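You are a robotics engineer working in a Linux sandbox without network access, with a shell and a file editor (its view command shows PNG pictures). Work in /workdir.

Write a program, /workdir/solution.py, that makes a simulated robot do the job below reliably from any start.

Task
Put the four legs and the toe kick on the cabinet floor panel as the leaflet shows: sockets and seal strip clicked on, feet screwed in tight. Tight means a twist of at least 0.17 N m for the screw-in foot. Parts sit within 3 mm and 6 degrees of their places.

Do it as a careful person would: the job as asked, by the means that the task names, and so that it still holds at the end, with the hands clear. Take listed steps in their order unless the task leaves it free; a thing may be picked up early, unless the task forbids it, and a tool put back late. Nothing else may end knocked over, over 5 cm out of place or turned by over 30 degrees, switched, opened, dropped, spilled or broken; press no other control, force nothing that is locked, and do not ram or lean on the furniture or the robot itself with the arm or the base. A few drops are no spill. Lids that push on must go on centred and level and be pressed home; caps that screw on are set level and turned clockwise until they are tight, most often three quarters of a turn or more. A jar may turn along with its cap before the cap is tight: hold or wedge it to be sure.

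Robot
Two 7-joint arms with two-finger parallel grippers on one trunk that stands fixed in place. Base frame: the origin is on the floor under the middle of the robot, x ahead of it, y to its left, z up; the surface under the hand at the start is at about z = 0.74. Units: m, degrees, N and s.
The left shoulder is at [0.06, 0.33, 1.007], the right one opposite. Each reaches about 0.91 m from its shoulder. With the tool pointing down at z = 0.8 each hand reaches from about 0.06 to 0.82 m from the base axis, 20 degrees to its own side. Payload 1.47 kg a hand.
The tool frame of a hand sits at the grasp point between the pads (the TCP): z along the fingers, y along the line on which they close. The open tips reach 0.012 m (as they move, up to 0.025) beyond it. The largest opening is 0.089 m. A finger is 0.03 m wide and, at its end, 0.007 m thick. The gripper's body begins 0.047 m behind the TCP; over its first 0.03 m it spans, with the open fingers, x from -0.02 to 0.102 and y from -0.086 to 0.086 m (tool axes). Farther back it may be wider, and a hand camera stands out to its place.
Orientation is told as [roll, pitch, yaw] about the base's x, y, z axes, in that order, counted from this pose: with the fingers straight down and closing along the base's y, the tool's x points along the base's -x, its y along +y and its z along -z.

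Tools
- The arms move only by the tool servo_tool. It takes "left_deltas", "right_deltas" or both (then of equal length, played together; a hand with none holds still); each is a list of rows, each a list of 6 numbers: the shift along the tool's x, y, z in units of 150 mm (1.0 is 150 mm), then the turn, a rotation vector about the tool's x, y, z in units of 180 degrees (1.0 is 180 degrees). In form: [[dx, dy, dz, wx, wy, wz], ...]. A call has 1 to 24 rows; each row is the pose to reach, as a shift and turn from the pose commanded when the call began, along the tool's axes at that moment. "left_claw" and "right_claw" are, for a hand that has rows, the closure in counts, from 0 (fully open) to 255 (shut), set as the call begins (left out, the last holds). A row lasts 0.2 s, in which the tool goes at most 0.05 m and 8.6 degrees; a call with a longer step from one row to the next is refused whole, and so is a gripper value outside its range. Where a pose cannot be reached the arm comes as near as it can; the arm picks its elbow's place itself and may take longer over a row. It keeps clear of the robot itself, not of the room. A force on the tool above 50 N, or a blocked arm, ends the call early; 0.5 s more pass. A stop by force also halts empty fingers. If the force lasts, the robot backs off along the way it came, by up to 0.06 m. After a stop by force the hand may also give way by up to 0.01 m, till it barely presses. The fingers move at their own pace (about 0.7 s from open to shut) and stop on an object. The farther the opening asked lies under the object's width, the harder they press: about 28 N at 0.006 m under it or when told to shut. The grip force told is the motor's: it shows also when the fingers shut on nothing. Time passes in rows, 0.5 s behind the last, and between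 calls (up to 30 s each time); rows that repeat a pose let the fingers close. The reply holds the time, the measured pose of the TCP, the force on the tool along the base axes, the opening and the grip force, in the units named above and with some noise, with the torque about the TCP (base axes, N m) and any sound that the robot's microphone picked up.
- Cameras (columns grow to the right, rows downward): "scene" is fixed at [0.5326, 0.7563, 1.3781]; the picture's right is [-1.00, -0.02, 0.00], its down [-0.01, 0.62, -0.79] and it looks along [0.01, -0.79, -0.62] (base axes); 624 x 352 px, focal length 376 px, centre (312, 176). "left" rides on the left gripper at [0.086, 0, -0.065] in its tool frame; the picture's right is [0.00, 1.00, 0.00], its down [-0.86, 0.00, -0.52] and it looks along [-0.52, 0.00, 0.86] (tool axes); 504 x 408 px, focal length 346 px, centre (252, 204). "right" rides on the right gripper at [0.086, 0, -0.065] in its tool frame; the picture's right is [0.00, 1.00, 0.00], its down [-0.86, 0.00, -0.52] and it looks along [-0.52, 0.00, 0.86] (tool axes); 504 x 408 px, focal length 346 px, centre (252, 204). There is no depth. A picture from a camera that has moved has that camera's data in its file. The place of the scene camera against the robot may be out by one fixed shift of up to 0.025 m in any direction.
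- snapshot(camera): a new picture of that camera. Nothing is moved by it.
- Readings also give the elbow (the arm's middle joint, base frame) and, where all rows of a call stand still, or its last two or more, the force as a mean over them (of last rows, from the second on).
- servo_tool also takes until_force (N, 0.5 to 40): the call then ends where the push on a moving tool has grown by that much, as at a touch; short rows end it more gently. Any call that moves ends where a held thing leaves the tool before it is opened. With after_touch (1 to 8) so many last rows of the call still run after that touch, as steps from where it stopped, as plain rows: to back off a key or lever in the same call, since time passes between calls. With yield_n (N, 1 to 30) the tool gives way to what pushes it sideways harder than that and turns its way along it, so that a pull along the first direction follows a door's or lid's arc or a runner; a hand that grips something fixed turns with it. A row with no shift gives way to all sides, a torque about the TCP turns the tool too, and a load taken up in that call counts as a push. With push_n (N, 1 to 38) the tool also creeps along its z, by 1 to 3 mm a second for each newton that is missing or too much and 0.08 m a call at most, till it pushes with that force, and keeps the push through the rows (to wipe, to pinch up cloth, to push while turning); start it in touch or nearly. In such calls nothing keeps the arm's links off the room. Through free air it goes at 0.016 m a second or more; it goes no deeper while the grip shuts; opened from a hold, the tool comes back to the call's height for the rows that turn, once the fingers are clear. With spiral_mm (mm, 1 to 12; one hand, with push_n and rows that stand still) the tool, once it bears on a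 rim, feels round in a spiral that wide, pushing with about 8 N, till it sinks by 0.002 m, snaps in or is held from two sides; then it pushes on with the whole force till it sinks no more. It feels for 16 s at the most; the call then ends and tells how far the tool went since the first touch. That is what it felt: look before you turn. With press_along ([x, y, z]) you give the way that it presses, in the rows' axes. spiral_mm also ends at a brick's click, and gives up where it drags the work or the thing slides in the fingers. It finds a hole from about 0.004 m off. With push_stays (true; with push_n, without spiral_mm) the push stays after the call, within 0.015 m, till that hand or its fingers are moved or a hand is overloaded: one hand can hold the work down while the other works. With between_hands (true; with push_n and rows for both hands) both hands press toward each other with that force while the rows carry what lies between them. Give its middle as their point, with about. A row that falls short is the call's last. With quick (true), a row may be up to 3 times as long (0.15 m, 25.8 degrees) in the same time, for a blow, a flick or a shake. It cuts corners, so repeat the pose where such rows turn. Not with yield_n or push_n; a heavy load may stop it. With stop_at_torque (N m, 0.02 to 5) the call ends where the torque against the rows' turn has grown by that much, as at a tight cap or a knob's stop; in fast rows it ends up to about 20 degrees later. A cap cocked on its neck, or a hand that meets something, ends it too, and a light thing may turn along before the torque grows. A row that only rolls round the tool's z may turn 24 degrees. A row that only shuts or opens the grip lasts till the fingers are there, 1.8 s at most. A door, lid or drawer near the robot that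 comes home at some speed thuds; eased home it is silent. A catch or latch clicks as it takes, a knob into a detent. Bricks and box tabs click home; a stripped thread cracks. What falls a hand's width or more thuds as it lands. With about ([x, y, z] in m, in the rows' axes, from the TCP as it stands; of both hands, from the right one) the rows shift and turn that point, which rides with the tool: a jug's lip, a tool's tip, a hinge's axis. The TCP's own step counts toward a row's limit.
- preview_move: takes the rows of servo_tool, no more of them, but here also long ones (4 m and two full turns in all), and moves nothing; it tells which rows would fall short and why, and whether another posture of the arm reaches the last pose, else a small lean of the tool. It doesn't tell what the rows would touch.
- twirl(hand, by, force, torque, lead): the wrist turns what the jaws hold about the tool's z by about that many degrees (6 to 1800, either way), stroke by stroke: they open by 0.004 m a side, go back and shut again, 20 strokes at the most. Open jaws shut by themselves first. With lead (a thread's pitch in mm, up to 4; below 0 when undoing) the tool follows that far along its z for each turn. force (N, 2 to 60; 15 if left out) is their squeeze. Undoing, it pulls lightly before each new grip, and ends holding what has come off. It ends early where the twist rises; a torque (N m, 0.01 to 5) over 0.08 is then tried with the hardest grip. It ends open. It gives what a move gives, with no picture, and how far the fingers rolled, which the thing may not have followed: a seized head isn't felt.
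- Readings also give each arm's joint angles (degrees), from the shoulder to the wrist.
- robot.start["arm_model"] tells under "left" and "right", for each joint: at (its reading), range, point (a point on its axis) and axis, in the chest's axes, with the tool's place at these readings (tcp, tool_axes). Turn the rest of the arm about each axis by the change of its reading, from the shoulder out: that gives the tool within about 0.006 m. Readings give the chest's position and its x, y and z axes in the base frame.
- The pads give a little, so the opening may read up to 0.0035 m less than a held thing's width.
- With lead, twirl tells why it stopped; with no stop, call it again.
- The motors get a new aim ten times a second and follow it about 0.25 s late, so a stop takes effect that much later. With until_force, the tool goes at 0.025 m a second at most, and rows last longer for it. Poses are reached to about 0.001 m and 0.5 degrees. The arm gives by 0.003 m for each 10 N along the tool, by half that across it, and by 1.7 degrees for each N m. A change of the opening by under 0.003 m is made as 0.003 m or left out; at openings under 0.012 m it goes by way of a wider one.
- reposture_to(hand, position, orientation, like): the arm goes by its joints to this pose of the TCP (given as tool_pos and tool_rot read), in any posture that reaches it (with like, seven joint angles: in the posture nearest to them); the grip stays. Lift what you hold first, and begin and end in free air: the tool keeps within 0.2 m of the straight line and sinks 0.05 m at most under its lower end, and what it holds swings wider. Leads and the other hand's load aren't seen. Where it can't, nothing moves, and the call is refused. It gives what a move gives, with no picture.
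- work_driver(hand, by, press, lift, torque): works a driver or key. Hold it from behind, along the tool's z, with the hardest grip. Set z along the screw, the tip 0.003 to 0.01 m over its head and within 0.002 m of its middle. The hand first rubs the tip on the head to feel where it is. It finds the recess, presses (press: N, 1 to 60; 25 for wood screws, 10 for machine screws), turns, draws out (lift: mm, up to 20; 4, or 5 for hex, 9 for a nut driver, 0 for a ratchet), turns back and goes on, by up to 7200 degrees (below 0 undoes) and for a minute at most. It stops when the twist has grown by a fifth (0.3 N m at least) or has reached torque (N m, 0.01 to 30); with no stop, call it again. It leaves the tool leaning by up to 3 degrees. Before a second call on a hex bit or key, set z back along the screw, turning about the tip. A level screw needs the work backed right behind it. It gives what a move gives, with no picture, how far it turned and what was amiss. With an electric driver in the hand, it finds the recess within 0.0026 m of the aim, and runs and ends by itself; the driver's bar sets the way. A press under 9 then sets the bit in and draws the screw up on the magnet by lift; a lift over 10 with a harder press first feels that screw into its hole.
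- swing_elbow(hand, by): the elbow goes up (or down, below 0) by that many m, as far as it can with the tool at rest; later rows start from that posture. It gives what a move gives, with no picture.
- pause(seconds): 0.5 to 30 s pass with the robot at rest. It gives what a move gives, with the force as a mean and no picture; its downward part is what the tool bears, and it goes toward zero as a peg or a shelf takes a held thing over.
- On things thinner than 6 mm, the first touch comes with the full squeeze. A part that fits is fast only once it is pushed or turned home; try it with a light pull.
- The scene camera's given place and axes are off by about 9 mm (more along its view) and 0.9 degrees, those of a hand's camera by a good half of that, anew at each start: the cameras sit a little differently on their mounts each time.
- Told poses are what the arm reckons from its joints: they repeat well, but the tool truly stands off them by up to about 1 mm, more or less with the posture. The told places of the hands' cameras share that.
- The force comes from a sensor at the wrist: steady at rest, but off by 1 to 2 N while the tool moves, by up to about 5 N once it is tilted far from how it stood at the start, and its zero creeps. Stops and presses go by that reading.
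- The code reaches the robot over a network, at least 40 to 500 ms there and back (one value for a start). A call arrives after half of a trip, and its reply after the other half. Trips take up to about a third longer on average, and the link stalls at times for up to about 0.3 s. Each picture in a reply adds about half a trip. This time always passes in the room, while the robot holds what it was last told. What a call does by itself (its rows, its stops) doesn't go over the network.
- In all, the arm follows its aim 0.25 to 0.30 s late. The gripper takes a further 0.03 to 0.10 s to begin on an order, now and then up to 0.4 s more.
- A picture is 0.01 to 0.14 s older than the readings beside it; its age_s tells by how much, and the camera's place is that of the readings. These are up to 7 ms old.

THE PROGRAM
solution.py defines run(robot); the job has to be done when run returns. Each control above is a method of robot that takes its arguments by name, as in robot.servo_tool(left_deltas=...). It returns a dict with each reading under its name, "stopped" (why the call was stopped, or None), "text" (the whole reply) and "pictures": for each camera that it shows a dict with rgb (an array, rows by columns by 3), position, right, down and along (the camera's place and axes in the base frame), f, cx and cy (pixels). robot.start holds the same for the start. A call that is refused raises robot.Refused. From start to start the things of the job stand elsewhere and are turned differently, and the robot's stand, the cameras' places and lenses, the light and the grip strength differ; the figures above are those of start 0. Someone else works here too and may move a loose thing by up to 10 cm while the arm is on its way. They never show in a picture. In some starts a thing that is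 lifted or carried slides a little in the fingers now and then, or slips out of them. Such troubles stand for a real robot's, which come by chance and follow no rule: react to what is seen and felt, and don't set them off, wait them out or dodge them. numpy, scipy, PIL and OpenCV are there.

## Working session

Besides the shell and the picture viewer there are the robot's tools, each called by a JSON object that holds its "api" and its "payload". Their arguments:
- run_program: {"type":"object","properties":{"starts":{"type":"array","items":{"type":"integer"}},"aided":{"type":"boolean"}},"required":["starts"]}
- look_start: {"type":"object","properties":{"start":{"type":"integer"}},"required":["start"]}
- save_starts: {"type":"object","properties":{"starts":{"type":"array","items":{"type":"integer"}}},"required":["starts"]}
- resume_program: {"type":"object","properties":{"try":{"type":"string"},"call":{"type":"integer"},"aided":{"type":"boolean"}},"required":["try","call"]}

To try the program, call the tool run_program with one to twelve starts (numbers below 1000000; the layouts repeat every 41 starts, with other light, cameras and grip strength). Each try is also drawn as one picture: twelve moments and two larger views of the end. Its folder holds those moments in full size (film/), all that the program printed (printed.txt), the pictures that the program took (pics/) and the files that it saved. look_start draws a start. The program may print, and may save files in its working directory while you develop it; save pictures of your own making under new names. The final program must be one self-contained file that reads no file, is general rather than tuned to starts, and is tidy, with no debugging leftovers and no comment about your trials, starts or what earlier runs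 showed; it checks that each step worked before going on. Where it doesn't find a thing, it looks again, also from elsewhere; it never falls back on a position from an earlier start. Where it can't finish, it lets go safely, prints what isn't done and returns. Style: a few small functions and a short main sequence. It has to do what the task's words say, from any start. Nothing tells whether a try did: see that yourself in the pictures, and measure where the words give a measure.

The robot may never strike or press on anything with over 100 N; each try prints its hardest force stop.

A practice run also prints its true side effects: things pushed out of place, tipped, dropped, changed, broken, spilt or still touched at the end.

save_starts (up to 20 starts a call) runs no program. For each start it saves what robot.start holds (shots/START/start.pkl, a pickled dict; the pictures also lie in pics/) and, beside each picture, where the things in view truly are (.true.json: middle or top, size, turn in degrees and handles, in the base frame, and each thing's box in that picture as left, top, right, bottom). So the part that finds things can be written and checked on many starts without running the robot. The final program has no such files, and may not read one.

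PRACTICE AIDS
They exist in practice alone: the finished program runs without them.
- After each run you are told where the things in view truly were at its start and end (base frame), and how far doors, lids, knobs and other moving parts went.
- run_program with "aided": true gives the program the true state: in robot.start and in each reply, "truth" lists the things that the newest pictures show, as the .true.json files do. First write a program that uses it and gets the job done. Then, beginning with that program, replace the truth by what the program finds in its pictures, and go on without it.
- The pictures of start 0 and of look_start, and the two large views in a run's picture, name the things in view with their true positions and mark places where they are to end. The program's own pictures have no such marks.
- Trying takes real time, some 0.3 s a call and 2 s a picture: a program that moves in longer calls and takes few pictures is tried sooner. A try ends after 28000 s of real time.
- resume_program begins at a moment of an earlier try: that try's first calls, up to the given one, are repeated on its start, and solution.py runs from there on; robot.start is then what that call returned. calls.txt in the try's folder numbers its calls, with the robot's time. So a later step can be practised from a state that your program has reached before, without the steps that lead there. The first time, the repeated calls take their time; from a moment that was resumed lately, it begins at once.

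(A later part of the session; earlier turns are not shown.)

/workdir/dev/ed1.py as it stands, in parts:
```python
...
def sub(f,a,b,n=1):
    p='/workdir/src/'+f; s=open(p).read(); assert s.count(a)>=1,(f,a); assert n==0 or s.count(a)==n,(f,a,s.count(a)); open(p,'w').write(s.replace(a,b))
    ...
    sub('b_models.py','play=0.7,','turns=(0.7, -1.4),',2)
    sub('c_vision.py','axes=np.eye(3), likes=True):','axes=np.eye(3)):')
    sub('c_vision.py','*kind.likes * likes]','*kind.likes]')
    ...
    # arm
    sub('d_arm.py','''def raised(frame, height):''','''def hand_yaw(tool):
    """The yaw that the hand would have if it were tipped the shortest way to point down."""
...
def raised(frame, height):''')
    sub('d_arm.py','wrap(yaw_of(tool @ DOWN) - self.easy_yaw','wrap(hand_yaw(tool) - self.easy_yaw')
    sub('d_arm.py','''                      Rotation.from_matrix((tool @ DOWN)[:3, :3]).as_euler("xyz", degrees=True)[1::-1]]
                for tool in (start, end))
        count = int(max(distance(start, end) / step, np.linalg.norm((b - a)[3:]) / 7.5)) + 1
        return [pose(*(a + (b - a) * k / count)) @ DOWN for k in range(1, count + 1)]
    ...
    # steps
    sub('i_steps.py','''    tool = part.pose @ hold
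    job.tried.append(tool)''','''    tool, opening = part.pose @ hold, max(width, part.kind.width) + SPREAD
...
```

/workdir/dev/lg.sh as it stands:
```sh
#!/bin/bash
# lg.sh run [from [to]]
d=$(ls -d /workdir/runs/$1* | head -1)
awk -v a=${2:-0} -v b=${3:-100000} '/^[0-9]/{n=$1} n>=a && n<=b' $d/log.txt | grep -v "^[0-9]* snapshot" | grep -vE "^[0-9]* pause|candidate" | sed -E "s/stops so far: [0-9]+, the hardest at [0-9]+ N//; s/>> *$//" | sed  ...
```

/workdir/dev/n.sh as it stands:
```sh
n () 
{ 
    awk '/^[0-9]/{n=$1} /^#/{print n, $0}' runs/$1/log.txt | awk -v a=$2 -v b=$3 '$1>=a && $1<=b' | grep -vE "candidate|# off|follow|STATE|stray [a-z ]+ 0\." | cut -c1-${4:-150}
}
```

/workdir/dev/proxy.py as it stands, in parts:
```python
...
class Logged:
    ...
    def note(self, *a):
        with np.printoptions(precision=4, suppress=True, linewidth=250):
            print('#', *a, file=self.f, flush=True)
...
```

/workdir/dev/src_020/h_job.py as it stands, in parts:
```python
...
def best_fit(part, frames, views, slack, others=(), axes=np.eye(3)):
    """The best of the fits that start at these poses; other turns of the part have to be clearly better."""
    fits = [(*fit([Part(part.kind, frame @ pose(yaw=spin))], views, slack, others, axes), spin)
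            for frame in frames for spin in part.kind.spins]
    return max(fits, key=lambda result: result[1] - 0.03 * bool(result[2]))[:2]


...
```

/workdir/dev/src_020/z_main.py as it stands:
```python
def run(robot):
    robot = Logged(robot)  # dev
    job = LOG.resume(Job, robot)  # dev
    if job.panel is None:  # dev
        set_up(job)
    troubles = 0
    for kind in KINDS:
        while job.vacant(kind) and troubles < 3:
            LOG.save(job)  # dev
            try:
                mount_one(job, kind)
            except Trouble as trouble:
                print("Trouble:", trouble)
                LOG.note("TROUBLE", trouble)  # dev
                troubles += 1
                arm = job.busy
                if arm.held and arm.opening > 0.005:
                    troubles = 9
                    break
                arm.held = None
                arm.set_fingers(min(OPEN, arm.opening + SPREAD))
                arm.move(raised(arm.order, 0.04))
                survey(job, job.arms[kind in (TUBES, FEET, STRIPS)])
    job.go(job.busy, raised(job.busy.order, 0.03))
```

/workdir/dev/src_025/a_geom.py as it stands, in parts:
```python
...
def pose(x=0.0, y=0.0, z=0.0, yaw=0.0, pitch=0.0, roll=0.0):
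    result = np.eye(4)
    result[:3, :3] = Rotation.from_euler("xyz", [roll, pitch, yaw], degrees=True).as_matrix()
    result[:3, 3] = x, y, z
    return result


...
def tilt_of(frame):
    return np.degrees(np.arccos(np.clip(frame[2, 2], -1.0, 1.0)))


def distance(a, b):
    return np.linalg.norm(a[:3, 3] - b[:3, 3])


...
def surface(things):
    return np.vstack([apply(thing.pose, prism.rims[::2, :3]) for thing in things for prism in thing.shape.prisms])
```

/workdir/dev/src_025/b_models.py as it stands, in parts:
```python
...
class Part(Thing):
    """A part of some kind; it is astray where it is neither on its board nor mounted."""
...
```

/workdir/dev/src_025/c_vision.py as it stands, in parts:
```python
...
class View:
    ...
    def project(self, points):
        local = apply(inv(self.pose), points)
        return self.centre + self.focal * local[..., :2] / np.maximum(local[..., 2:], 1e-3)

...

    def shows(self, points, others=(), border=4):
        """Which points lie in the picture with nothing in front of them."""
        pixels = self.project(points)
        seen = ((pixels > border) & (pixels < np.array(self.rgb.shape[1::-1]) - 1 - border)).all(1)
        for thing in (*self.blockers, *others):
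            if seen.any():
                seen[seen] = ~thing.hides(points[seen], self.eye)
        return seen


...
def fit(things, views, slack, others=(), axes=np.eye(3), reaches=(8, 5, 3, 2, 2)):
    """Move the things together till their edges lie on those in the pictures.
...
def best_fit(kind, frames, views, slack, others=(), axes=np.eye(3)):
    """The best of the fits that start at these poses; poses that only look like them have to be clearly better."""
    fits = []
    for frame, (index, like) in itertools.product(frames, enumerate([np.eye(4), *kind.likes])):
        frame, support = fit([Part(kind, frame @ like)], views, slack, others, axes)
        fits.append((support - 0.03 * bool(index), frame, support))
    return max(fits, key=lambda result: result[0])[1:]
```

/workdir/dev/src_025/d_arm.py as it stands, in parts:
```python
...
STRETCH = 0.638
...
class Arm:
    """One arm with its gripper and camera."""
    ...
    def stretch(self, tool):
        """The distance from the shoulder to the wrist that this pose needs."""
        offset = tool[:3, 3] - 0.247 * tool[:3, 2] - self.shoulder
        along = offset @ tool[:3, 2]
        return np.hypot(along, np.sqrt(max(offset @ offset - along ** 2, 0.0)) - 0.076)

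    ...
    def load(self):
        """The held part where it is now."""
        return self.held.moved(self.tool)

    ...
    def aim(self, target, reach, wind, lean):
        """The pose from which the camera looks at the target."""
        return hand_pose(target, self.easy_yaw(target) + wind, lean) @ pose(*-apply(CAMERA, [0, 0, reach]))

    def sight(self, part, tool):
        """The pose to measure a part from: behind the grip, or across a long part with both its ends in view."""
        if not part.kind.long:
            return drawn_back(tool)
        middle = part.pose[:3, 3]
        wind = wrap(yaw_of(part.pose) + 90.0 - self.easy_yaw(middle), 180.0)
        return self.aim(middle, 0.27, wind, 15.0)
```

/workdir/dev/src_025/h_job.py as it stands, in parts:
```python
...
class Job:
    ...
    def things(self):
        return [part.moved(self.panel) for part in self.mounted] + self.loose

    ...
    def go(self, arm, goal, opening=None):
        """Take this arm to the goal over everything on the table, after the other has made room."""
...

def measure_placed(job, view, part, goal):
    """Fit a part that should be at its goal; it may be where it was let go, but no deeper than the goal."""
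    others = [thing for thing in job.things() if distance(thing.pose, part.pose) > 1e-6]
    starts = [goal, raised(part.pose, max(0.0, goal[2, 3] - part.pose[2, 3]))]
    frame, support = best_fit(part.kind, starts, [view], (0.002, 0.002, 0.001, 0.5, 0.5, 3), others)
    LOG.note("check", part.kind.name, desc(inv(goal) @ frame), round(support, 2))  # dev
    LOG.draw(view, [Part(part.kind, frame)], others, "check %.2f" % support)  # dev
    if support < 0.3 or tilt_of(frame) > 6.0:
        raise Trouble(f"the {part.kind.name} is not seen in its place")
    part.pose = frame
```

View /workdir/dev/m.png

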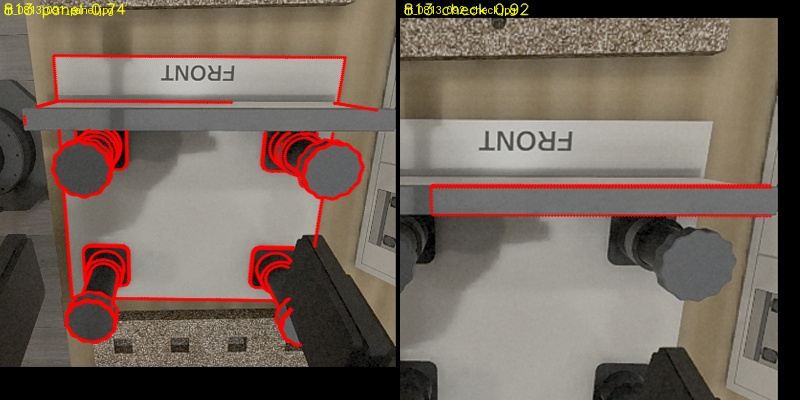

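```bash
cd /workdir && cat > dev/ed9.py <<'EOF'
import sys; sys.path.insert(0,'/workdir/dev')
from ed1 import sub
sub('d_arm.py','''        return self.aim(middle, 0.27, wind, 15.0)
''','''        return min((self.aim(middle, 0.27, wind, lean) for lean in (15, 25, 35, 45)),
                   key=lambda stance: max(self.stretch(stance), STRETCH))
''')
sub('c_vision.py','''    def shows(self, points, others=(), border=4):
        """Which points lie in the picture with nothing in front of them."""
        pixels = self.project(points)
        seen = ((pixels > border) & (pixels < np.array(self.rgb.shape[1::-1]) - 1 - border)).all(1)
''','''    def covers(self, points, border=4):
        pixels = self.project(points)
        return ((pixels > border) & (pixels < np.array(self.rgb.shape[1::-1]) - 1 - border)).all(1)

    def shows(self, points, others=()):
        """Which points lie in the picture with nothing in front of them."""
        seen = self.covers(points)
''')
sub('c_vision.py','''        frame, support = fit([Part(kind, frame @ like)], views, slack, others, axes)
        fits.append((support - 0.03 * bool(index), frame, support))
''','''        frame, support = fit([Part(kind, frame @ like)], views, slack, others, axes)
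        in_view = views[0].covers(surface([Part(kind, frame)])).mean() if kind.long else 1.0
        fits.append((support * in_view - 0.03 * bool(index), frame, support))
''')
EOF
python3 dev/ed9.py; grep -n "border" src/*.py; grep -n "best_fit(" src/*.py
```

```text
src/c_vision.py:34:    def covers(self, points, border=4):
src/c_vision.py:36:        return ((pixels > border) & (pixels < np.array(self.rgb.shape[1::-1]) - 1 - border)).all(1)
src/c_vision.py:50:    values = cv2.remap(image, rows[..., 0], rows[..., 1], cv2.INTER_LINEAR, borderMode=cv2.BORDER_REPLICATE)
src/f_find.py:43:            total = total + sum(cv2.filter2D(part(self.field(z)), -1, part(kernel), borderType=cv2.BORDER_CONSTANT)
src/f_stray.py:64:                scores = cv2.filter2D(level, -1, inside / inside.sum() - ring / ring.sum(), borderType=cv2.BORDER_CONSTANT)
src/c_vision.py:117:def best_fit(kind, frames, views, slack, others=(), axes=np.eye(3)):
src/h_job.py:147:    frame, support = best_fit(part.kind, [part.pose], [view], (0.003, 0.003, 0.001, 0, 0, 3), others)
src/h_job.py:161:    frame, support = best_fit(kind, starts, [view], slack, axes=arm.tool[:3, :3])
src/h_job.py:167:            wide = best_fit(kind, starts, [view], slack, axes=arm.tool[:3, :3])
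src/h_job.py:225:    frame, support = best_fit(part.kind, starts, [view], (0.002, 0.002, 0.001, 0.5, 0.5, 3), others)
```

```bash
cd /workdir && cat > dev/ed10.py <<'EOF'
import sys; sys.path.insert(0,'/workdir/dev')
from ed1 import sub
sub('h_job.py','''def measure_placed(job, view, part, goal):
    """Fit a part that should be at its goal; it may be where it was let go, but no deeper than the goal."""
    others = [thing for thing in job.things() if distance(thing.pose, part.pose) > 1e-6]
    starts = [goal, raised(part.pose, max(0.0, goal[2, 3] - part.pose[2, 3]))]
    frame, support = best_fit(part.kind, starts, [view], (0.002, 0.002, 0.001, 0.5, 0.5, 3), others)
''','''def measure_placed(job, view, part, goal, clicked=False):
    """Fit a part that should be at its goal; unless it has clicked in, it may be where it was let go."""
    others = [thing for thing in job.things() if distance(thing.pose, part.pose) > 1e-6]
    slack = (0.002, 0.002, 0.001, 0.5, 0.5, 3)
    if clicked:
        frame, support = fit([Part(part.kind, goal)], [view], slack, others)
    else:
        let_go = raised(part.pose, max(0.0, goal[2, 3] - part.pose[2, 3]))
        frame, support = best_fit(part.kind, [goal, let_go], [view], slack, others)
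''')
sub('h_job.py','''    if support < 0.3 or tilt_of(frame) > 6.0:
''','''    if support < 0.3 or tilt_of(frame) > 6.0 or np.hypot(*(frame - goal)[:2, 3]) > 0.012:
''')
sub('i_steps.py','measure_placed(job, view, part, goal)','measure_placed(job, view, part, goal, arm.clicked)')
EOF
python3 dev/ed10.py; cat dev/proxy.py; cat dev/drop_tail.py | head -70; cat shots/0/*scene*.true.json 2>/dev/null | head -40 || ls shots | head
```

```text
# ---------------------------------------------------------------- dev logging
class Logged:
    KEYS = ('tool_pos', 'tool_rot', 'contact_force', 'ft_torque', 'grip_width', 'joint angles')
    def __init__(self, robot):
        self._r = robot; self.start = robot.start; self.Refused = robot.Refused
        self.n = 0; self.f = open('log.txt', 'w')
        global LOG
        LOG = self
    def note(self, *a):
        with np.printoptions(precision=4, suppress=True, linewidth=250):
            print('#', *a, file=self.f, flush=True)
    def save(self, job):
        import pickle
        st = dict(panel=job.panel, middle=job.middle, busy=job.arms.index(job.busy), mounts=[a.mount for a in job.arms], whites=[a.white for a in job.arms],
                  mounted=[(KINDS.index(p.kind), p.pose) for p in job.mounted], loose=[(KINDS.index(p.kind), p.pose, p.astray) for p in job.loose])
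        pickle.dump(st, open(f'state_{self.n}.pkl', 'wb')); self.note('STATE', self.n)
    def resume(self, job):
        import pickle
        if 'RESUME' in globals():
            self.n, blob = RESUME; st = pickle.loads(blob)
            job.panel = st['panel']; job.middle = st['middle']; job.busy = job.arms[st['busy']]
            for a, m, w in zip(job.arms, st['mounts'], st['whites']): a.mount = m; a.white = w
            job.mounted = [Part(KINDS[k], f) for k, f in st['mounted']]; job.loose = [Part(KINDS[k], f, a) for k, f, a in st['loose']]
            g = globals(); real = g['take_stock']
            g['set_up'] = lambda job: None
            g['take_stock'] = lambda job: g.__setitem__('take_stock', real)
    def draw(self, v, things, others=(), txt=''):
        im = (255 * (v.rgb / 255) ** 0.6).astype(np.uint8)
        e = np.vstack([t.edges(v.eye) for t in things]); e = e[v.shows(e[:, :3], (*things, *others))]
        px = v.project(e[:, :3])
        c = (px.max(0) + px.min(0)) / 2 if len(px) else np.array([252, 204]); h = max(np.ptp(px, axis=0).max() / 2 + 25, 50) if len(px) else 250
        S = 400; k = S / (2 * h); A = np.array([[k, 0, S / 2 - k * c[0]], [0, k, S / 2 - k * c[1]]])
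        out = cv2.warpAffine(im, A, (S, S), flags=cv2.INTER_CUBIC)
        for p in px @ A[:, :2].T + A[:, 2]: cv2.circle(out, (int(round(p[0] * 8)), int(round(p[1] * 8))), 7, (255, 0, 0), -1, cv2.LINE_AA, 3)
        cv2.putText(out, f'{self.n} {txt}', (3, 14), 0, 0.5, (255, 255, 0), 1, cv2.LINE_AA)
        self.k = self.__dict__.get('k', 0) + 1
        cv2.imwrite(f'fit_{self.n:04d}_{self.k:03d}_{txt.split()[0]}.jpg', out[..., ::-1])
    def __getattr__(self, name):
        fn = getattr(self._r, name)
        def call(**kw):
            try:
                r = fn(**kw)
            except Exception as e:
                self.note('REFUSED', name, e); raise
            self.n += 1
            args = ','.join(f"{k}={len(v) if k.endswith('deltas') else (np.round(v, 3).tolist() if isinstance(v, (list, float)) else v)}" for k, v in kw.items())
            s = f"{self.n} {name} {args}"
            sides = [h for h in ('left', 'right') if h + '_deltas' in kw or kw.get('hand') == h] or (['left', 'right'] if name == 'pause' else [])
            if 't' in r:
                s += f" t={r['t']}"
                for h in sides:
                    s += ' | ' + ' '.join(str(r.get(h + '_' + k)).replace(' ', '') for k in self.KEYS)
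            extra = [l for l in r['text'].split('\n') if not l.startswith(('t:', 'left_', 'right_', 'chest', 'taken')) and 'joints allow' not in l]
            if extra: s += ' >> ' + ' / '.join(extra)
            s = s.replace('the force on the tool changed by as much as was asked', 'TOUCH').replace("the commanded pose now lies on the row's line, as far along as the tool got", 'cmd=line').replace('the commanded pose is now the measured one', 'cmd=meas').replace('it sank and bears again, or is held from two sides', 'SANK').replace(' (left hand)', '').replace(' (right hand)', '').replace('stopped in row', 'row')
            s = s.replace("the commanded pose now lies on the row's line, as far along as the tool got", 'cmd=line').replace('the commanded pose now lies on the rows line, as far along as the tool got', 'cmd=line')
            print(s, file=self.f, flush=True)
            return r
        return call


def desc(T):
    e = Rotation.from_matrix(T[:3, :3]).as_euler('xyz', degrees=True)
    return '[%.1f %.1f %.1f | %.1f %.1f %.1f]' % (*1000 * T[:3, 3], *e)




# ---------------------------------------------------------------- dev: let go of parts on purpose to practise the recovery
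import random
_travel, _mount, _set_up = Arm.travel, mount, set_up
PLAN = dict(armed=False, odds={}, count=0)


def set_up(job):
    _set_up(job)
    seed = int(job.panel[0, 3] * 1e3) * 7 + int(job.panel[1, 3] * 1e3) + SEED
    random.seed(seed)
    PLAN['odds'] = [{SOCKETS: 0.4, TUBES: 0.5, CLIPS: 0.5, FEET: 0.5, STRIPS: 1.0}, {CLIPS: 0.5, FEET: 0.7, STRIPS: 1.0},
                    {TUBES: 0.6, FEET: 0.5, STRIPS: 1.0}][random.randrange(3)]
    LOG.note('ODDS', {k.name: v for k, v in PLAN['odds'].items()})


def mount(job, kind):
    key = (kind.name, len(job.vacant(kind)))
    PLAN['armed'] = key not in PLAN and random.random() < PLAN['odds'].get(kind, 0.0)
    PLAN[key] = True
    try:
        return _mount(job, kind)
    finally:
        PLAN['armed'] = False


def travel(self, corners, opening=None):
    if not (self.held and PLAN['armed']):
        return _travel(self, corners, opening)
    PLAN['armed'] = False
    path = [self.within_reach(tool) for start, end in zip([self.order] + corners, corners) for tool in self.line(start, end)]
    k = random.randrange(1, len(path) + 1)
    self.play(path[:k])
    LOG.note('DROP', self.held.kind.name, desc(self.load().pose))
    part, self.held = self.held, None
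    self.play(path[k:k + 2] or path[-1:], self.opening + 0.012)
    self.play([self.order], 0.0)
    raise Trouble(f"the {part.kind.name} was let go for practice")


Arm.travel = travel
SEED = 1
ATTEMPTS = 5
```

```bash
cd /workdir && ls runs/025_start54 | grep state; . dev/n.sh; awk '/^[0-9]/{n=$1} /^#/{print n, $0}' runs/025_start54/log.txt | grep -E "clip|kick|strip|mate|off" | grep -v candidate | tail -42 | cut -c1-170
```

```text
state_105.pkl
state_135.pkl
state_196.pkl
state_223.pkl
state_251.pkl
state_278.pkl
state_306.pkl
state_335.pkl
state_362.pkl
state_386.pkl
state_485.pkl
state_560.pkl
state_633.pkl
state_710.pkl
state_738.pkl
state_76.pkl
362 # ===== clip left cost 2.0 [707.7 435.8 775.9 | -0.0 0.0 -91.3] -> [-105.0 -55.0 40.0 | 0.0 0.0 0.0] lean 0
365 # loose clip [0.7 -0.1 0.3 | -0.0 0.0 -0.8] 0.82
373 # held clip in tool [0.8 -0.1 9.1 | 0.3 0.4 -134.9] moved [0.4 0.6 0.7 | -0.1 0.2 -0.0] 0.69
373 # mate [-0.1 0.1 0.0 | -0.0 0.0 -0.0] 0.91
378 # off [-0.3 -0.2 47.2 | -0.1 0.0 0.1]
380 # off [0.2 0.3 0.5 | -0.0 0.1 0.1] F 3
386 # mate [-0.1 0.2 0.0 | 0.0 -0.0 0.0] 0.85
386 # check clip [-0.0 0.1 0.6 | -0.1 0.0 -0.6] 0.76
397 # mate [0.0 0.2 -0.0 | 0.0 0.0 -0.0] 0.86
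402 # off [-0.4 -0.1 -0.5 | 0.1 0.1 -0.1]
403 # off [0.1 0.0 -0.5 | -0.0 0.3 -0.1] F 3
409 # mate [0.0 -0.0 0.0 | -0.0 0.0 -0.0] 0.0
485 # mate [0.0 0.0 0.0 | 0.0 0.0 -0.0] 0.0
496 # mate [-0.0 0.2 -0.0 | -0.0 -0.0 -0.0] 0.66
501 # off [0.0 0.0 0.4 | 0.1 0.3 -0.1]
502 # off [-0.3 0.2 0.3 | -0.0 0.2 -0.1] F 4
508 # mate [0.0 0.0 -0.0 | 0.0 0.0 -0.0] 0.0
560 # mate [-0.1 0.2 0.0 | -0.0 0.0 0.0] 0.65
571 # mate [0.1 -0.0 -0.0 | -0.0 0.0 0.0] 0.86
576 # off [0.2 0.2 1.3 | 0.2 0.2 0.1]
576 # off [0.2 0.2 1.3 | 0.2 0.2 0.1] F 2
582 # mate [0.0 -0.0 0.0 | 0.0 0.0 -0.0] 0.0
633 # mate [0.1 0.1 0.0 | -0.0 -0.0 0.0] 0.88
646 # mate [-0.2 -0.1 -0.0 | -0.0 0.0 -0.0] 0.81
651 # off [-0.2 0.7 -0.1 | -0.1 -0.2 0.1]
652 # off [0.1 0.8 -0.2 | -0.2 -0.1 0.1] F 4
658 # mate [0.2 0.1 0.0 | -0.0 -0.0 -0.0] 0.64
710 # mate [0.0 0.0 0.0 | -0.0 0.0 -0.0] 0.0
710 # ===== toe kick left cost 0.8 [615.3 520.0 844.6 | -0.0 0.0 178.2] -> [0.0 -97.7 96.0 | 0.0 0.0 0.0] lean 0
715 # loose toe kick [0.6 -0.0 0.2 | -0.0 0.0 0.1] 0.97
723 # held toe kick moved [0.0 0.5 1.4 | -0.0 0.0 -0.0] 0.53 0.53
728 # off [-0.3 -0.0 14.1 | -0.0 0.0 -0.0]
732 # off [0.3 -0.2 -0.0 | -0.0 0.0 -0.0] F 8
738 # check toe kick [-0.9 -0.4 -0.2 | -0.0 0.0 0.0] 0.81
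738 # ===== seal strip right cost 1.0 [624.5 -289.6 780.7 | -0.0 0.0 0.1] -> [0.0 -97.7 100.0 | 0.0 0.0 180.0] lean 0
743 # loose seal strip [-0.4 -0.4 -0.3 | -0.0 0.0 0.1] 0.76
751 # held seal strip moved [-0.0 0.7 -0.3 | 0.0 0.0 0.1] 0.84 0.84
751 # mate [0.0 0.0 0.0 | 0.0 0.0 0.0] 0.0
756 # off [0.1 0.0 1.7 | -0.1 -0.1 -0.1]
761 # off [0.2 0.1 -0.7 | -0.6 -0.3 -0.1] F 18
767 # mate [-0.3 0.1 0.0 | 0.0 0.0 -0.1] 0.5
767 # check seal strip [0.2 0.6 -0.4 | -0.2 -0.3 0.1] 0.9
```

```bash
cd /workdir && f=$(ls shots/*/pics/*scene*.true.json shots/*/*scene*.true.json 2>/dev/null | head -1); echo $f; python3 -c "
import json,sys
d=json.load(open('$f')); print(type(d), len(d)); 
for t in (d if isinstance(d,list) else d.items()): print(str(t)[:260])
" | head -24; W=220 dev/lg.sh 025_start54 724 762 | cut -c1-220
```

```text
shots/0/pics/000_scene.true.json
<class 'dict'> 2
('time_s', 0.0)
('things', [{'name': 'cabinet floor panel', 'centre': [0.589, -0.009, 0.749], 'size': [0.305, 0.3, 0.018], 'yaw': -92.0, 'tilt': 0, 'foot_top_z': [0.74, 0.758], 'box': [230, 147, 363, 233]}, {'name': 'leg tube', 'centre': [0.458, -0.227, 0.782], 'size': [0.034
724 L=2 t=1419.3 | [0.515,0.1299,0.8922] [0.0,0.3,-96.7] [0.1,-1.2,-2.7] [0.17,0.02,-0.01] 0.0129
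725 until_force=8,L=4 t=1420.9 | [0.5148,0.1297,0.8737] [-0.1,0.3,-96.7] [0.5,-1.2,-3.0] [0.18,0.08,-0.01] 0.0129
726 L=1 t=1421.9 | [0.5149,0.1287,0.8718] [-0.1,0.3,-96.7] [0.3,-0.8,-2.9] [0.12,0.05,-0.01] 0.0129
727 L=1 t=1423.1 | [0.5159,0.1292,0.8697] [0.0,0.3,-96.7] [0.5,-1.3,-2.6] [0.18,0.07,0.0] 0.0129
728 until_force=2.5,L=8 t=1425.6 | [0.5158,0.1294,0.8578] [-0.1,0.3,-96.7] [0.4,-1.3,-2.9] [0.19,0.05,0.0] 0.0129
# off [-0.3 -0.0 14.1 | -0.0 0.0 -0.0]
729 until_force=6,L=4 t=1427.2 | [0.5154,0.1291,0.8452] [-0.1,0.3,-96.7] [0.3,-1.2,-2.5] [0.17,0.04,0.0] 0.0129
730 L=2 t=1428.4 | [0.5155,0.1289,0.8438] [-0.1,0.3,-96.7] [0.1,-1.3,-1.9] [0.2,0.07,0.02] 0.0129
731 L=2 t=1429.7 | [0.5156,0.1289,0.8437] [-0.2,0.3,-96.7] [-0.4,-0.9,2.0] [0.26,0.11,0.03] 0.0129
732 L=2 t=1431.0 | [0.5156,0.1289,0.8437] [-0.1,0.3,-96.7] [-0.7,-1.7,5.4] [0.22,0.17,0.03] 0.0129
# off [0.3 -0.2 -0.0 | -0.0 0.0 -0.0] F 8
733 L=1 t=1432.0 | [0.5153,0.1289,0.8438] [-0.1,0.3,-96.7] [0.7,-1.4,-1.6] [0.18,0.0,-0.01] 0.0129
734 L_claw=166,L=1 t=1433.3 | [0.5153,0.129,0.8438] [-0.1,0.3,-96.7] [0.4,-1.4,-0.1] [0.19,0.05,0.0] 0.0303
735 L=5 t=1435.1 | [0.516,0.1288,0.8875] [0.0,0.3,-96.7] [0.4,-1.4,0.0] [0.21,0.07,0.0] 0.0303
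736 L_claw=0,L=16 t=1439.2 | [0.5222,0.1278,1.0291] [0.0,15.0,173.3] [0.4,-1.3,0.0] [0.16,0.04,0.07] 0.0888
# panel [612.9 117.7 758.9 | -0.0 0.0 -96.7] 0.83
# check toe kick [-0.9 -0.4 -0.2 | -0.0 0.0 0.0] 0.81
# STATE 738
# ===== seal strip R cost 1.0 [624.5 -289.6 780.7 | -0.0 0.0 0.1] -> [0.0 -97.7 100.0 | 0.0 0.0 180.0] lean 0
739 L=12 t=1447.8 | [0.2997,0.4786,1.0372] [0.1,0.1,-180.0] [0.3,-1.5,0.1] [0.21,0.05,0.0] 0.0888
740 reposture_to hand=L,position=[0.3, 0.478, 1.037],orientation=[0, 0, 180],like=[0, -30, 0, 130, 0, 70, 0] t=1448.8 | [0.2999,0.4785,1.0373] [0.0,0.0,-180.0] [0.6,-1.6,-0.1] [0.23,0.09,0.01] 0.0888
741 R_claw=0,R=16 t=1452.8 | [0.6243,-0.2817,0.9559] [-0.2,15.2,-90.0] [-0.2,0.5,-0.3] [-0.05,-0.04,0.01] 0.0888
# loose seal strip [-0.4 -0.4 -0.3 | -0.0 0.0 0.1] 0.76
744 R_claw=151,R=18 t=1460.6 | [0.6247,-0.2902,0.8159] [-0.2,0.1,-179.9] [0.0,0.7,0.3] [-0.09,-0.01,0.01] 0.0363
745 until_force=6,R=6 t=1462.6 | [0.624,-0.289,0.7884] [-0.2,0.1,-179.8] [-0.4,0.4,0.1] [-0.06,-0.08,0.02] 0.0363
746 R=1 t=1463.7 | [0.624,-0.2887,0.7887] [-0.2,0.1,-179.8] [-0.3,0.6,-0.1] [-0.09,-0.07,0.02] 0.0363
747 R_claw=254,R=1 t=1465.3 | [0.6244,-0.2899,0.7889] [-0.2,0.1,-179.8] [0.0,0.5,0.0] [-0.08,-0.01,0.01] 0.0178
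748 until_force=40,R=6 t=1467.4 | [0.6238,-0.2897,0.814] [-0.2,0.1,-179.8] [0.1,0.4,-0.6] [-0.05,0.02,0.0] 0.0178
749 R=18 t=1471.8 | [0.5161,0.1299,0.9658] [-0.1,-0.3,-96.8] [-0.5,0.6,-1.2] [-0.1,-0.09,0.02] 0.0178
# held seal strip moved [-0.0 0.7 -0.3 | 0.0 0.0 0.1] 0.84 0.84
# panel [611.8 117.2 759.0 | -0.0 -0.0 -96.8] 0.71
# mate [0.0 0.0 0.0 | 0.0 0.0 0.0] 0.0
752 R=2 t=1475.1 | [0.515,0.1304,0.902] [-0.2,0.3,-96.8] [0.1,0.3,-0.2] [-0.03,-0.01,0.03] 0.0178
753 until_force=8,R=4 t=1476.8 | [0.5152,0.1302,0.8834] [-0.2,0.2,-96.8] [-0.1,0.6,-0.3] [-0.09,-0.01,0.02] 0.0178
754 R=1 t=1477.8 | [0.515,0.1299,0.88] [-0.3,0.2,-96.8] [-0.2,0.5,-0.3] [-0.06,-0.05,0.01] 0.0178
755 R=1 t=1478.9 | [0.5151,0.1301,0.8781] [-0.3,0.2,-96.8] [-0.2,0.4,-0.3] [-0.06,-0.05,0.02] 0.0178
756 until_force=3.0,R=7 t=1481.1 | [0.5146,0.13,0.8692] [-0.1,0.2,-96.8] [0.1,0.6,-0.4] [-0.07,-0.05,-0.01] 0.0178
# off [0.1 0.0 1.7 | -0.1 -0.1 -0.1]
757 R=3 t=1482.6 | [0.5153,0.1305,0.8681] [-0.1,0.2,-96.8] [-0.3,-0.1,3.5] [-0.11,-0.02,0.01] 0.0178
758 R=3 t=1484.0 | [0.5154,0.1302,0.8681] [0.0,0.2,-96.7] [-0.7,0.2,7.6] [-0.17,0.04,-0.26] 0.0178
759 R=3 t=1485.5 | [0.5149,0.13,0.868] [0.1,0.2,-96.7] [0.7,0.9,10.6] [-0.23,-0.04,-0.01] 0.0178
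760 R=3 t=1486.9 | [0.5144,0.1298,0.8678] [0.3,0.2,-96.8] [0.7,0.8,15.0] [-0.32,-0.01,-0.02] 0.0178
761 R=3 t=1488.3 | [0.5145,0.1301,0.8668] [0.4,0.4,-96.8] [0.7,1.7,17.4] [-0.33,0.07,-0.01] 0.0178 >> heard: snap
# off [0.2 0.1 -0.7 | -0.6 -0.3 -0.1] F 18
762 R=4 t=1489.9 | [0.5145,0.1301,0.8669] [0.3,0.4,-96.8] [0.5,1.1,0.4] [-0.1,0.01,0.01] 0.0178
```

```bash
cd /workdir && cat > dev/truth_tail.py <<'EOF'


# ---------------------------------------------------------------- dev: log the true clip yaws after every call
_call = Arm.call


def call(self, control, **arguments):
    result = _call(self, control, **arguments)
    if control == "servo_tool":
        things = {}
        for cam in ("scene", self.side):
            for t in LOG._r.snapshot(camera=cam).get("truth") or []:
                if any(k in t["name"] for k in ("clip", "kick", "floor", "strip")):
                    things[t["name"] + str([round(c, 2) for c in t["centre"][:2]])] = t
        LOG.note("TRUTH", " | ".join("%s %s %s" % (t["name"][-5:], [round(1000 * c) for c in t["centre"]], t["yaw"]) for _, t in sorted(things.items())))
    return result


Arm.call = call
EOF
cat src/z_main.py dev/truth_tail.py > dev/main_truth.py && dev/resume.sh 025_start54 710 dev/main_truth.py; grep -n "truth" -r dev/*.py | head -5
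```

```text
1721 solution.py
dev/main_truth.py:98:            for t in LOG._r.snapshot(camera=cam).get("truth") or []:
dev/reach.py:2:from truth import *
dev/sd.py:8:        tr=w['truth']; tr=tr['things'] if isinstance(tr,dict) else tr
dev/t11.py:8:        tr=w['truth']; tr=tr['things'] if isinstance(tr,dict) else tr
dev/t14.py:37:        print(s,kind.name,'merit %.2f'%m,np.round(l,2),'others',[float(round(x[0],2)) for x in res[1:]],np.round(centre(p),3),'tilt %.0f'%tilt_of(p.pose),'| truth',[(t['centre'],t['tilt']) for t in T],'%.0fs'%(time.time()-t0),flush=True)
```

{"api": "resume_program", "payload": {"try": "025_start54", "call": 710, "aided": true}}

```text
start 54: the program ran to its end; ended at 1549 s after 150 calls; force stops 0; side effects: none; picture: runs/026_start54/film.png
truly, at the start (base frame, m): cabinet floor panel middle [0.612, 0.117, 0.749], turned -97.0 degrees; leg tube middle [0.508, -0.127, 0.782], turned -90.0 degrees; leg tube middle [0.586, -0.127, 0.782], turned -90.0 degrees; leg tube middle [0.664, -0.127, 0.782], turned -90.0 degrees; leg tube middle [0.742, -0.127, 0.782], turned -90.0 degrees; toe kick clip middle [0.702, 0.435, 0.768], turned -92.0 degrees; toe kick clip middle [0.699, 0.345, 0.768], turned -92.0 degrees; toe kick middle [0.615, 0.515, 0.796], turned 178.0 degrees; leg socket middle [0.501, 0.442, 0.766], turned -92.0 degrees; screw-in foot middle [0.508, -0.207, 0.768], turned -90.0 degrees; leg socket middle [0.498, 0.352, 0.766], turned -92.0 degrees; screw-in foot middle [0.586, -0.207, 0.768], turned -90.0 degrees; leg socket middle [0.593, 0.438, 0.766], turned -92.0 degrees; screw-in foot middle [0.664, -0.207, 0.768], turned -90.0 degrees; leg socket middle [0.59, 0.349, 0.766], turned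 -92.0 degrees; screw-in foot middle [0.742, -0.207, 0.768], turned -90.0 degrees
truly, at the end (base frame, m): cabinet floor panel middle [0.612, 0.117, 0.749], turned -97.0 degrees; leg tube middle [0.699, 0.001, 0.8], turned -8.0 degrees; leg tube middle [0.57, 0.228, 0.8], turned 82.0 degrees; leg tube middle [0.724, 0.209, 0.8], turned -8.0 degrees; leg tube middle [0.545, 0.019, 0.8], turned 172.0 degrees; toe kick clip middle [0.564, 0.229, 0.79], turned -99.0 degrees; toe kick clip middle [0.54, 0.02, 0.79], turned -98.0 degrees; toe kick middle [0.52, 0.128, 0.806], turned -97.0 degrees; leg socket middle [0.545, 0.019, 0.765], turned -97.0 degrees; screw-in foot middle [0.699, 0.001, 0.836], turned 79.0 degrees; leg socket middle [0.699, 0.001, 0.764], turned -97.0 degrees; screw-in foot middle [0.57, 0.228, 0.836], turned -106.0 degrees; leg socket middle [0.57, 0.228, 0.764], turned 83.0 degrees; screw-in foot middle [0.724, 0.209, 0.836], turned 166.0 degrees; leg socket middle [0.724, 0.209, 0.764], turned -97.0 degrees; screw-in foot middle [0.545, 0.019, 0.836], turned 79.0 degrees
All parts are in their places.
```

```bash
cd /workdir && ls runs | tail -3 && grep -E "TRUTH|REFUSED|=====|heard" runs/026_start54/log.txt | cut -c1-230 | head -70
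```

```text
025_start57
025_start63
026_start54
# ===== toe kick left cost 0.8 [615.3 520.0 844.6 | -0.0 0.0 178.2] -> [0.0 -97.7 96.0 | 0.0 0.0 0.0] lean 0
# TRUTH panel [612, 117, 749] -97.0 |  clip [539, 20, 790] -97.0 |  clip [564, 228, 790] -97.0 |  kick [615, 515, 796] 178.0
# TRUTH panel [612, 117, 749] -97.0 | strip [625, -290, 774] 0.0 |  clip [539, 20, 790] -97.0 |  kick [615, 515, 796] 178.0
# TRUTH panel [612, 117, 749] -97.0 |  clip [539, 20, 790] -97.0 |  clip [564, 228, 790] -97.0 |  kick [615, 515, 796] 178.0
# TRUTH panel [612, 117, 749] -97.0 |  clip [539, 20, 790] -97.0 |  clip [564, 228, 790] -97.0 |  kick [615, 515, 796] 178.0
# TRUTH panel [612, 117, 749] -97.0 |  clip [539, 20, 790] -97.0 |  clip [564, 228, 790] -97.0 |  kick [615, 515, 796] 178.0
# TRUTH panel [612, 117, 749] -97.0 |  clip [539, 20, 790] -97.0 |  clip [564, 228, 790] -97.0 |  kick [615, 515, 796] 178.0
# TRUTH panel [612, 117, 749] -97.0 |  clip [539, 20, 790] -97.0 |  clip [564, 228, 790] -97.0 |  kick [614, 515, 820] 178.0
# TRUTH panel [612, 117, 749] -97.0 | strip [625, -290, 774] 0.0 |  clip [539, 20, 790] -97.0 |  clip [564, 228, 790] -97.0 |  kick [517, 126, 904] -97.0
# TRUTH panel [612, 117, 749] -97.0 |  clip [539, 20, 790] -97.0 |  clip [564, 228, 790] -97.0 |  kick [519, 127, 853] -97.0
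# TRUTH panel [612, 117, 749] -97.0 | strip [625, -290, 774] 0.0 |  clip [539, 20, 790] -97.0 |  clip [564, 228, 790] -97.0 |  kick [519, 127, 835] -97.0
# TRUTH panel [612, 117, 749] -97.0 | strip [625, -290, 774] 0.0 |  clip [539, 20, 790] -97.0 |  clip [564, 228, 790] -97.0 |  kick [520, 127, 833] -97.0
# TRUTH panel [612, 117, 749] -97.0 | strip [625, -290, 774] 0.0 |  clip [539, 20, 790] -97.0 |  clip [564, 228, 790] -97.0 |  kick [520, 127, 831] -97.0
# TRUTH panel [612, 117, 749] -97.0 | strip [625, -290, 774] 0.0 |  clip [540, 20, 790] -97.0 |  clip [564, 228, 790] -96.0 |  kick [519, 127, 820] -97.0
# TRUTH panel [612, 117, 749] -97.0 | strip [625, -290, 774] 0.0 |  clip [540, 19, 790] -96.0 |  clip [564, 228, 790] -96.0 |  kick [520, 127, 807] -97.0
# TRUTH panel [612, 117, 749] -97.0 | strip [625, -290, 774] 0.0 |  clip [540, 19, 790] -96.0 |  clip [564, 228, 790] -96.0 |  kick [520, 127, 806] -97.0
# TRUTH panel [612, 117, 749] -97.0 | strip [625, -290, 774] 0.0 |  clip [540, 19, 790] -96.0 |  clip [564, 228, 790] -96.0 |  kick [520, 127, 806] -97.0
# TRUTH panel [612, 117, 749] -97.0 | strip [625, -290, 774] 0.0 |  clip [540, 19, 790] -96.0 |  clip [564, 228, 790] -96.0 |  kick [519, 128, 806] -97.0
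# TRUTH panel [612, 117, 749] -97.0 | strip [625, -290, 774] 0.0 |  clip [540, 19, 790] -96.0 |  clip [564, 228, 790] -96.0 |  kick [519, 127, 806] -97.0
# TRUTH panel [612, 117, 749] -97.0 | strip [625, -290, 774] 0.0 |  clip [540, 19, 790] -96.0 |  clip [564, 228, 790] -96.0 |  kick [519, 127, 806] -97.0
# TRUTH panel [612, 117, 749] -97.0 |  clip [540, 19, 790] -96.0 |  clip [564, 228, 790] -96.0 |  kick [519, 127, 806] -97.0
# ===== seal strip right cost 0.9 [624.5 -289.6 780.7 | -0.0 0.0 0.1] -> [0.0 -97.7 100.0 | 0.0 0.0 180.0] lean 0
# TRUTH panel [612, 117, 749] -97.0 |  clip [540, 19, 790] -96.0 |  clip [564, 228, 790] -96.0 |  kick [519, 127, 806] -97.0
# TRUTH panel [612, 117, 749] -97.0 |  clip [540, 19, 790] -96.0 |  clip [564, 228, 790] -96.0 |  kick [519, 127, 806] -97.0
# TRUTH panel [612, 117, 749] -97.0 |  clip [540, 19, 790] -96.0 |  clip [564, 228, 790] -96.0 |  kick [519, 127, 806] -97.0
# TRUTH panel [612, 117, 749] -97.0 |  clip [540, 19, 790] -96.0 |  clip [564, 228, 790] -96.0 |  kick [519, 127, 806] -97.0
# TRUTH panel [612, 117, 749] -97.0 |  clip [540, 19, 790] -96.0 |  clip [564, 228, 790] -96.0 |  kick [519, 127, 806] -97.0
# TRUTH panel [612, 117, 749] -97.0 |  clip [540, 19, 790] -96.0 |  clip [564, 228, 790] -96.0 |  kick [519, 127, 806] -97.0
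# TRUTH panel [612, 117, 749] -97.0 |  clip [540, 19, 790] -96.0 |  clip [564, 228, 790] -96.0 |  kick [519, 127, 806] -97.0
# TRUTH panel [612, 117, 749] -97.0 | strip [517, 130, 953] 83.0 |  clip [540, 19, 790] -96.0 |  clip [564, 228, 790] -96.0 |  kick [519, 127, 806] -97.0
# TRUTH panel [612, 117, 749] -97.0 |  clip [540, 19, 790] -96.0 |  clip [564, 228, 790] -96.0 |  kick [519, 127, 806] -97.0
# TRUTH panel [612, 117, 749] -97.0 | strip [516, 130, 869] 84.0 |  clip [540, 19, 790] -96.0 |  clip [564, 228, 790] -96.0 |  kick [519, 127, 806] -97.0
# TRUTH panel [612, 117, 749] -97.0 | strip [515, 129, 866] 84.0 |  clip [540, 19, 790] -96.0 |  clip [564, 228, 790] -96.0 |  kick [519, 127, 806] -97.0
# TRUTH panel [612, 117, 749] -97.0 | strip [515, 129, 863] 84.0 |  clip [540, 19, 790] -96.0 |  clip [564, 228, 790] -96.0 |  kick [519, 127, 806] -97.0
# TRUTH panel [612, 117, 749] -97.0 | strip [516, 129, 854] 84.0 |  clip [540, 20, 790] -98.0 |  clip [565, 229, 790] -99.0 |  kick [520, 128, 806] -97.0
# TRUTH panel [612, 117, 749] -97.0 | strip [516, 129, 854] 83.0 |  clip [540, 20, 790] -98.0 |  clip [565, 229, 790] -99.0 |  kick [520, 128, 806] -97.0
# TRUTH panel [612, 117, 749] -97.0 | strip [515, 129, 854] 84.0 |  clip [540, 20, 790] -98.0 |  clip [565, 229, 790] -99.0 |  kick [520, 128, 806] -97.0
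# TRUTH panel [612, 117, 749] -97.0 | strip [515, 129, 854] 84.0 |  clip [540, 20, 790] -98.0 |  clip [565, 229, 790] -99.0 |  kick [520, 128, 806] -97.0
# TRUTH panel [612, 117, 749] -97.0 | strip [515, 129, 853] 84.0 |  clip [540, 20, 790] -98.0 |  clip [565, 229, 790] -99.0 |  kick [520, 128, 806] -97.0
760 servo_tool right_deltas=3 t=1521.9 | [0.5142,0.1279,0.8668] [0.8,0.3,-96.4] [0.4,1.1,18.4] [-0.42,0.11,-0.01] 0.0178 [54.2,39.9,-12.6,77.9,8.6,62.4,-43.0] >> heard: snap
# TRUTH panel [612, 117, 749] -97.0 | strip [515, 129, 853] 84.0 |  clip [540, 20, 790] -98.0 |  clip [564, 229, 790] -99.0 |  kick [519, 128, 806] -97.0
# TRUTH panel [612, 117, 749] -97.0 | strip [515, 129, 853] 84.0 |  clip [540, 20, 790] -98.0 |  clip [564, 229, 790] -99.0 |  kick [520, 128, 806] -97.0
# TRUTH panel [612, 117, 749] -97.0 | strip [515, 129, 853] 84.0 |  clip [540, 20, 790] -98.0 |  clip [564, 229, 790] -99.0 |  kick [520, 128, 806] -97.0
# TRUTH panel [612, 117, 749] -97.0 | strip [515, 129, 853] 84.0 |  clip [540, 20, 790] -98.0 |  clip [564, 229, 790] -99.0 |  kick [520, 128, 806] -97.0
# TRUTH panel [612, 117, 749] -97.0 |  clip [540, 20, 790] -98.0 |  clip [564, 229, 790] -99.0 |  kick [520, 128, 806] -97.0
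# TRUTH panel [612, 117, 749] -97.0 |  clip [540, 20, 790] -98.0 |  clip [564, 229, 790] -99.0 |  kick [520, 128, 806] -97.0
# TRUTH panel [612, 117, 749] -97.0 |  clip [540, 20, 790] -98.0 |  clip [564, 229, 790] -99.0 |  kick [520, 128, 806] -97.0
# TRUTH panel [612, 117, 749] -97.0 |  clip [540, 20, 790] -98.0 |  clip [564, 229, 790] -99.0 |  kick [520, 128, 806] -97.0
```

```bash
cd /workdir && for r in runs/025_* runs/024_start13 runs/026*; do echo "$r: $(grep -E 'check toe kick' $r/log.txt | tail -1 | cut -c18-60) $(awk '/===== seal/{f=1} f' $r/log.txt | grep -E 'mate|check seal' | head -3 | sed -E 's/# //; s/check seal strip/strip/; s/ \| [-0-9.]+ [-0-9.]+ / | /' | tr '\n' ' ')"; done; W=200 dev/lg.sh 026_start54 750 762 | grep -v TRUTH | cut -c1-200
```

```text
runs/025_start24: [0.7 0.7 0.2 | 0.0 -0.1 -0.2] 0.76 mate [0.0 0.0 0.0 | -0.0] 0.0 mate [0.0 0.1 0.0 | -0.0] 0.56 strip [0.2 0.7 -0.3 | 0.0] 0.93 
runs/025_start25: [-0.0 0.6 -0.4 | -0.0 -0.2 0.3] 0.74 mate [-0.0 0.4 0.0 | 0.2] 0.55 mate [0.2 -0.2 0.0 | 0.0] 0.62 strip [-0.7 0.6 -0.4 | -0.2] 0.91 
runs/025_start26: [0.5 -0.6 0.2 | 0.0 -0.0 0.2] 0.77 mate [0.0 -0.0 0.0 | -0.0] 0.0 mate [0.3 0.6 0.0 | 0.1] 0.62 strip [-0.9 0.6 -0.4 | -0.2] 0.93 
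runs/025_start27: [-0.0 0.4 0.1 | -0.0 -0.0 0.1] 0.75 mate [0.0 -0.0 0.0 | -0.0] 0.0 mate [0.2 0.4 0.0 | 0.1] 0.4 strip [0.6 -0.0 -0.2 | -0.0] 0.92 
runs/025_start28: [0.5 0.8 0.2 | 0.2 -0.0 -0.0] 0.78 mate [0.0 -0.0 -0.0 | 0.0] 0.0 mate [0.5 -0.5 0.0 | -0.0] 0.67 strip [-1.0 0.7 -0.2 | -0.2] 0.96 
runs/025_start29: [-0.9 0.1 0.1 | 0.1 0.0 -0.1] 0.71 mate [0.0 0.0 0.0 | 0.0] 0.0 mate [0.1 0.2 0.0 | -0.2] 0.46 strip [0.0 -0.8 -0.6 | -0.0] 0.9 
runs/025_start43: [0.4 -0.6 -0.4 | 0.0 -0.0 0.1] 0.82 mate [-0.0 -0.0 0.0 | -0.0] 0.0 mate [-0.5 -0.1 0.0 | 0.1] 0.56 strip [-0.0 0.2 -0.2 | 0.1] 0.92 
runs/025_start45: [-0.2 0.7 -0.1 | -0.0 0.0 0.2] 0.75 mate [0.0 0.0 0.0 | -0.0] 0.0 mate [0.6 0.3 0.0 | 0.0] 0.45 strip [-0.1 1.0 -0.5 | -0.0] 0.9 
runs/025_start49: [0.3 0.5 -0.2 | 0.1 -0.1 0.1] 0.8 mate [0.0 0.0 0.0 | -0.0] 0.0 mate [0.4 0.1 -0.0 | 0.0] 0.58 strip [-0.3 0.7 -0.3 | -0.1] 0.92 
runs/025_start54: [-0.9 -0.4 -0.2 | -0.0 0.0 0.0] 0.81 mate [0.0 0.0 0.0 | 0.0] 0.0 mate [-0.3 0.1 0.0 | -0.1] 0.5 strip [0.2 0.6 -0.4 | 0.1] 0.9 
runs/025_start57: [-0.7 -0.5 -0.2 | -0.0 0.1 -0.5] 0.89 mate [0.0 0.0 0.0 | 0.0] 0.0 mate [0.5 0.1 0.0 | 0.1] 0.51 strip [0.4 -0.6 -0.5 | -0.1] 0.84 
runs/025_start63: [1.2 0.2 -0.2 | 0.1 -0.1 0.0] 0.76 mate [0.0 0.0 0.0 | -0.0] 0.0 mate [-0.2 -0.5 -0.0 | 0.2] 0.91 strip [81.3 -0.5 1.2 | 0.3] 0.92 
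runs/024_start13: [1.4 0.4 -0.0 | 0.0 -0.2 -0.0] 0.74 mate [0.0 0.0 0.0 | 0.0] 0.0 mate [-0.1 -0.2 -0.0 | 0.1] 0.31 strip [-0.7 1.2 -0.1 | -0.4] 0.95 
runs/026_start54: [0.1 -0.1 -0.1 | 0.1 -0.0 0.3] 0.78 mate [-0.0 0.0 0.0 | -0.0] 0.0 mate [-0.3 0.1 0.0 | -0.0] 0.47 strip [0.3 0.4 -0.1 | 0.2] 0.9 
# held seal strip moved [-0.0 0.7 -0.5 | 0.0 0.0 0.1] 0.84 0.84
# panel [611.8 117.1 758.9 | -0.0 0.0 -96.8] 0.69
# mate [-0.0 0.0 0.0 | -0.0 0.0 -0.0] 0.0
751 R=2 t=1500.4 | [0.5157,0.129,0.9014] [0.1,0.1,-96.4] [-0.2,0.3,0.3] [-0.05,-0.05,0.02] 0.0178
752 until_force=8,R=4 t=1503.0 | [0.5153,0.1286,0.8825] [0.0,0.0,-96.4] [0.1,0.8,-0.3] [-0.12,0.0,0.02] 0.0178
753 R=1 t=1505.0 | [0.5146,0.1286,0.88] [0.1,0.0,-96.4] [-0.3,0.2,-0.5] [-0.04,-0.06,0.01] 0.0178
754 R=1 t=1506.9 | [0.5151,0.1278,0.8777] [0.1,0.0,-96.4] [-0.1,0.3,-0.6] [-0.05,-0.03,0.02] 0.0178
755 until_force=3.0,R=7 t=1510.0 | [0.5156,0.1276,0.8682] [0.1,0.0,-96.5] [0.1,0.7,0.7] [-0.15,-0.03,-0.01] 0.0178
# off [-0.5 -0.9 1.2 | -0.0 0.0 -0.1]
756 R=3 t=1512.3 | [0.5156,0.1282,0.8679] [0.1,0.0,-96.5] [-1.1,-2.0,4.3] [-0.13,0.07,-0.01] 0.0178
757 R=4 t=1514.9 | [0.515,0.1283,0.8678] [0.4,0.0,-96.5] [0.1,0.9,8.2] [-0.29,0.06,-0.02] 0.0178
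758 R=3 t=1517.2 | [0.5147,0.128,0.8677] [0.5,0.0,-96.4] [0.0,0.6,11.8] [-0.37,0.08,-0.01] 0.0178
759 R=3 t=1519.6 | [0.5146,0.128,0.8674] [0.6,0.2,-96.4] [-0.1,0.2,14.9] [-0.37,0.09,-0.01] 0.0178
760 R=3 t=1521.9 | [0.5142,0.1279,0.8668] [0.8,0.3,-96.4] [0.4,1.1,18.4] [-0.42,0.11,-0.01] 0.0178 >> heard: snap
# off [-0.4 0.4 -0.2 | -0.7 -0.3 0.0] F 19
761 R=4 t=1524.5 | [0.5145,0.1278,0.8668] [0.6,0.4,-96.4] [0.1,0.5,0.2] [-0.08,0.02,0.03] 0.0178
762 R_claw=152,R=1 t=1526.8 | [0.5145,0.1278,0.8668] [0.6,0.4,-96.4] [0.3,0.5,0.0] [-0.08,0.02,0.02] 0.0355
```

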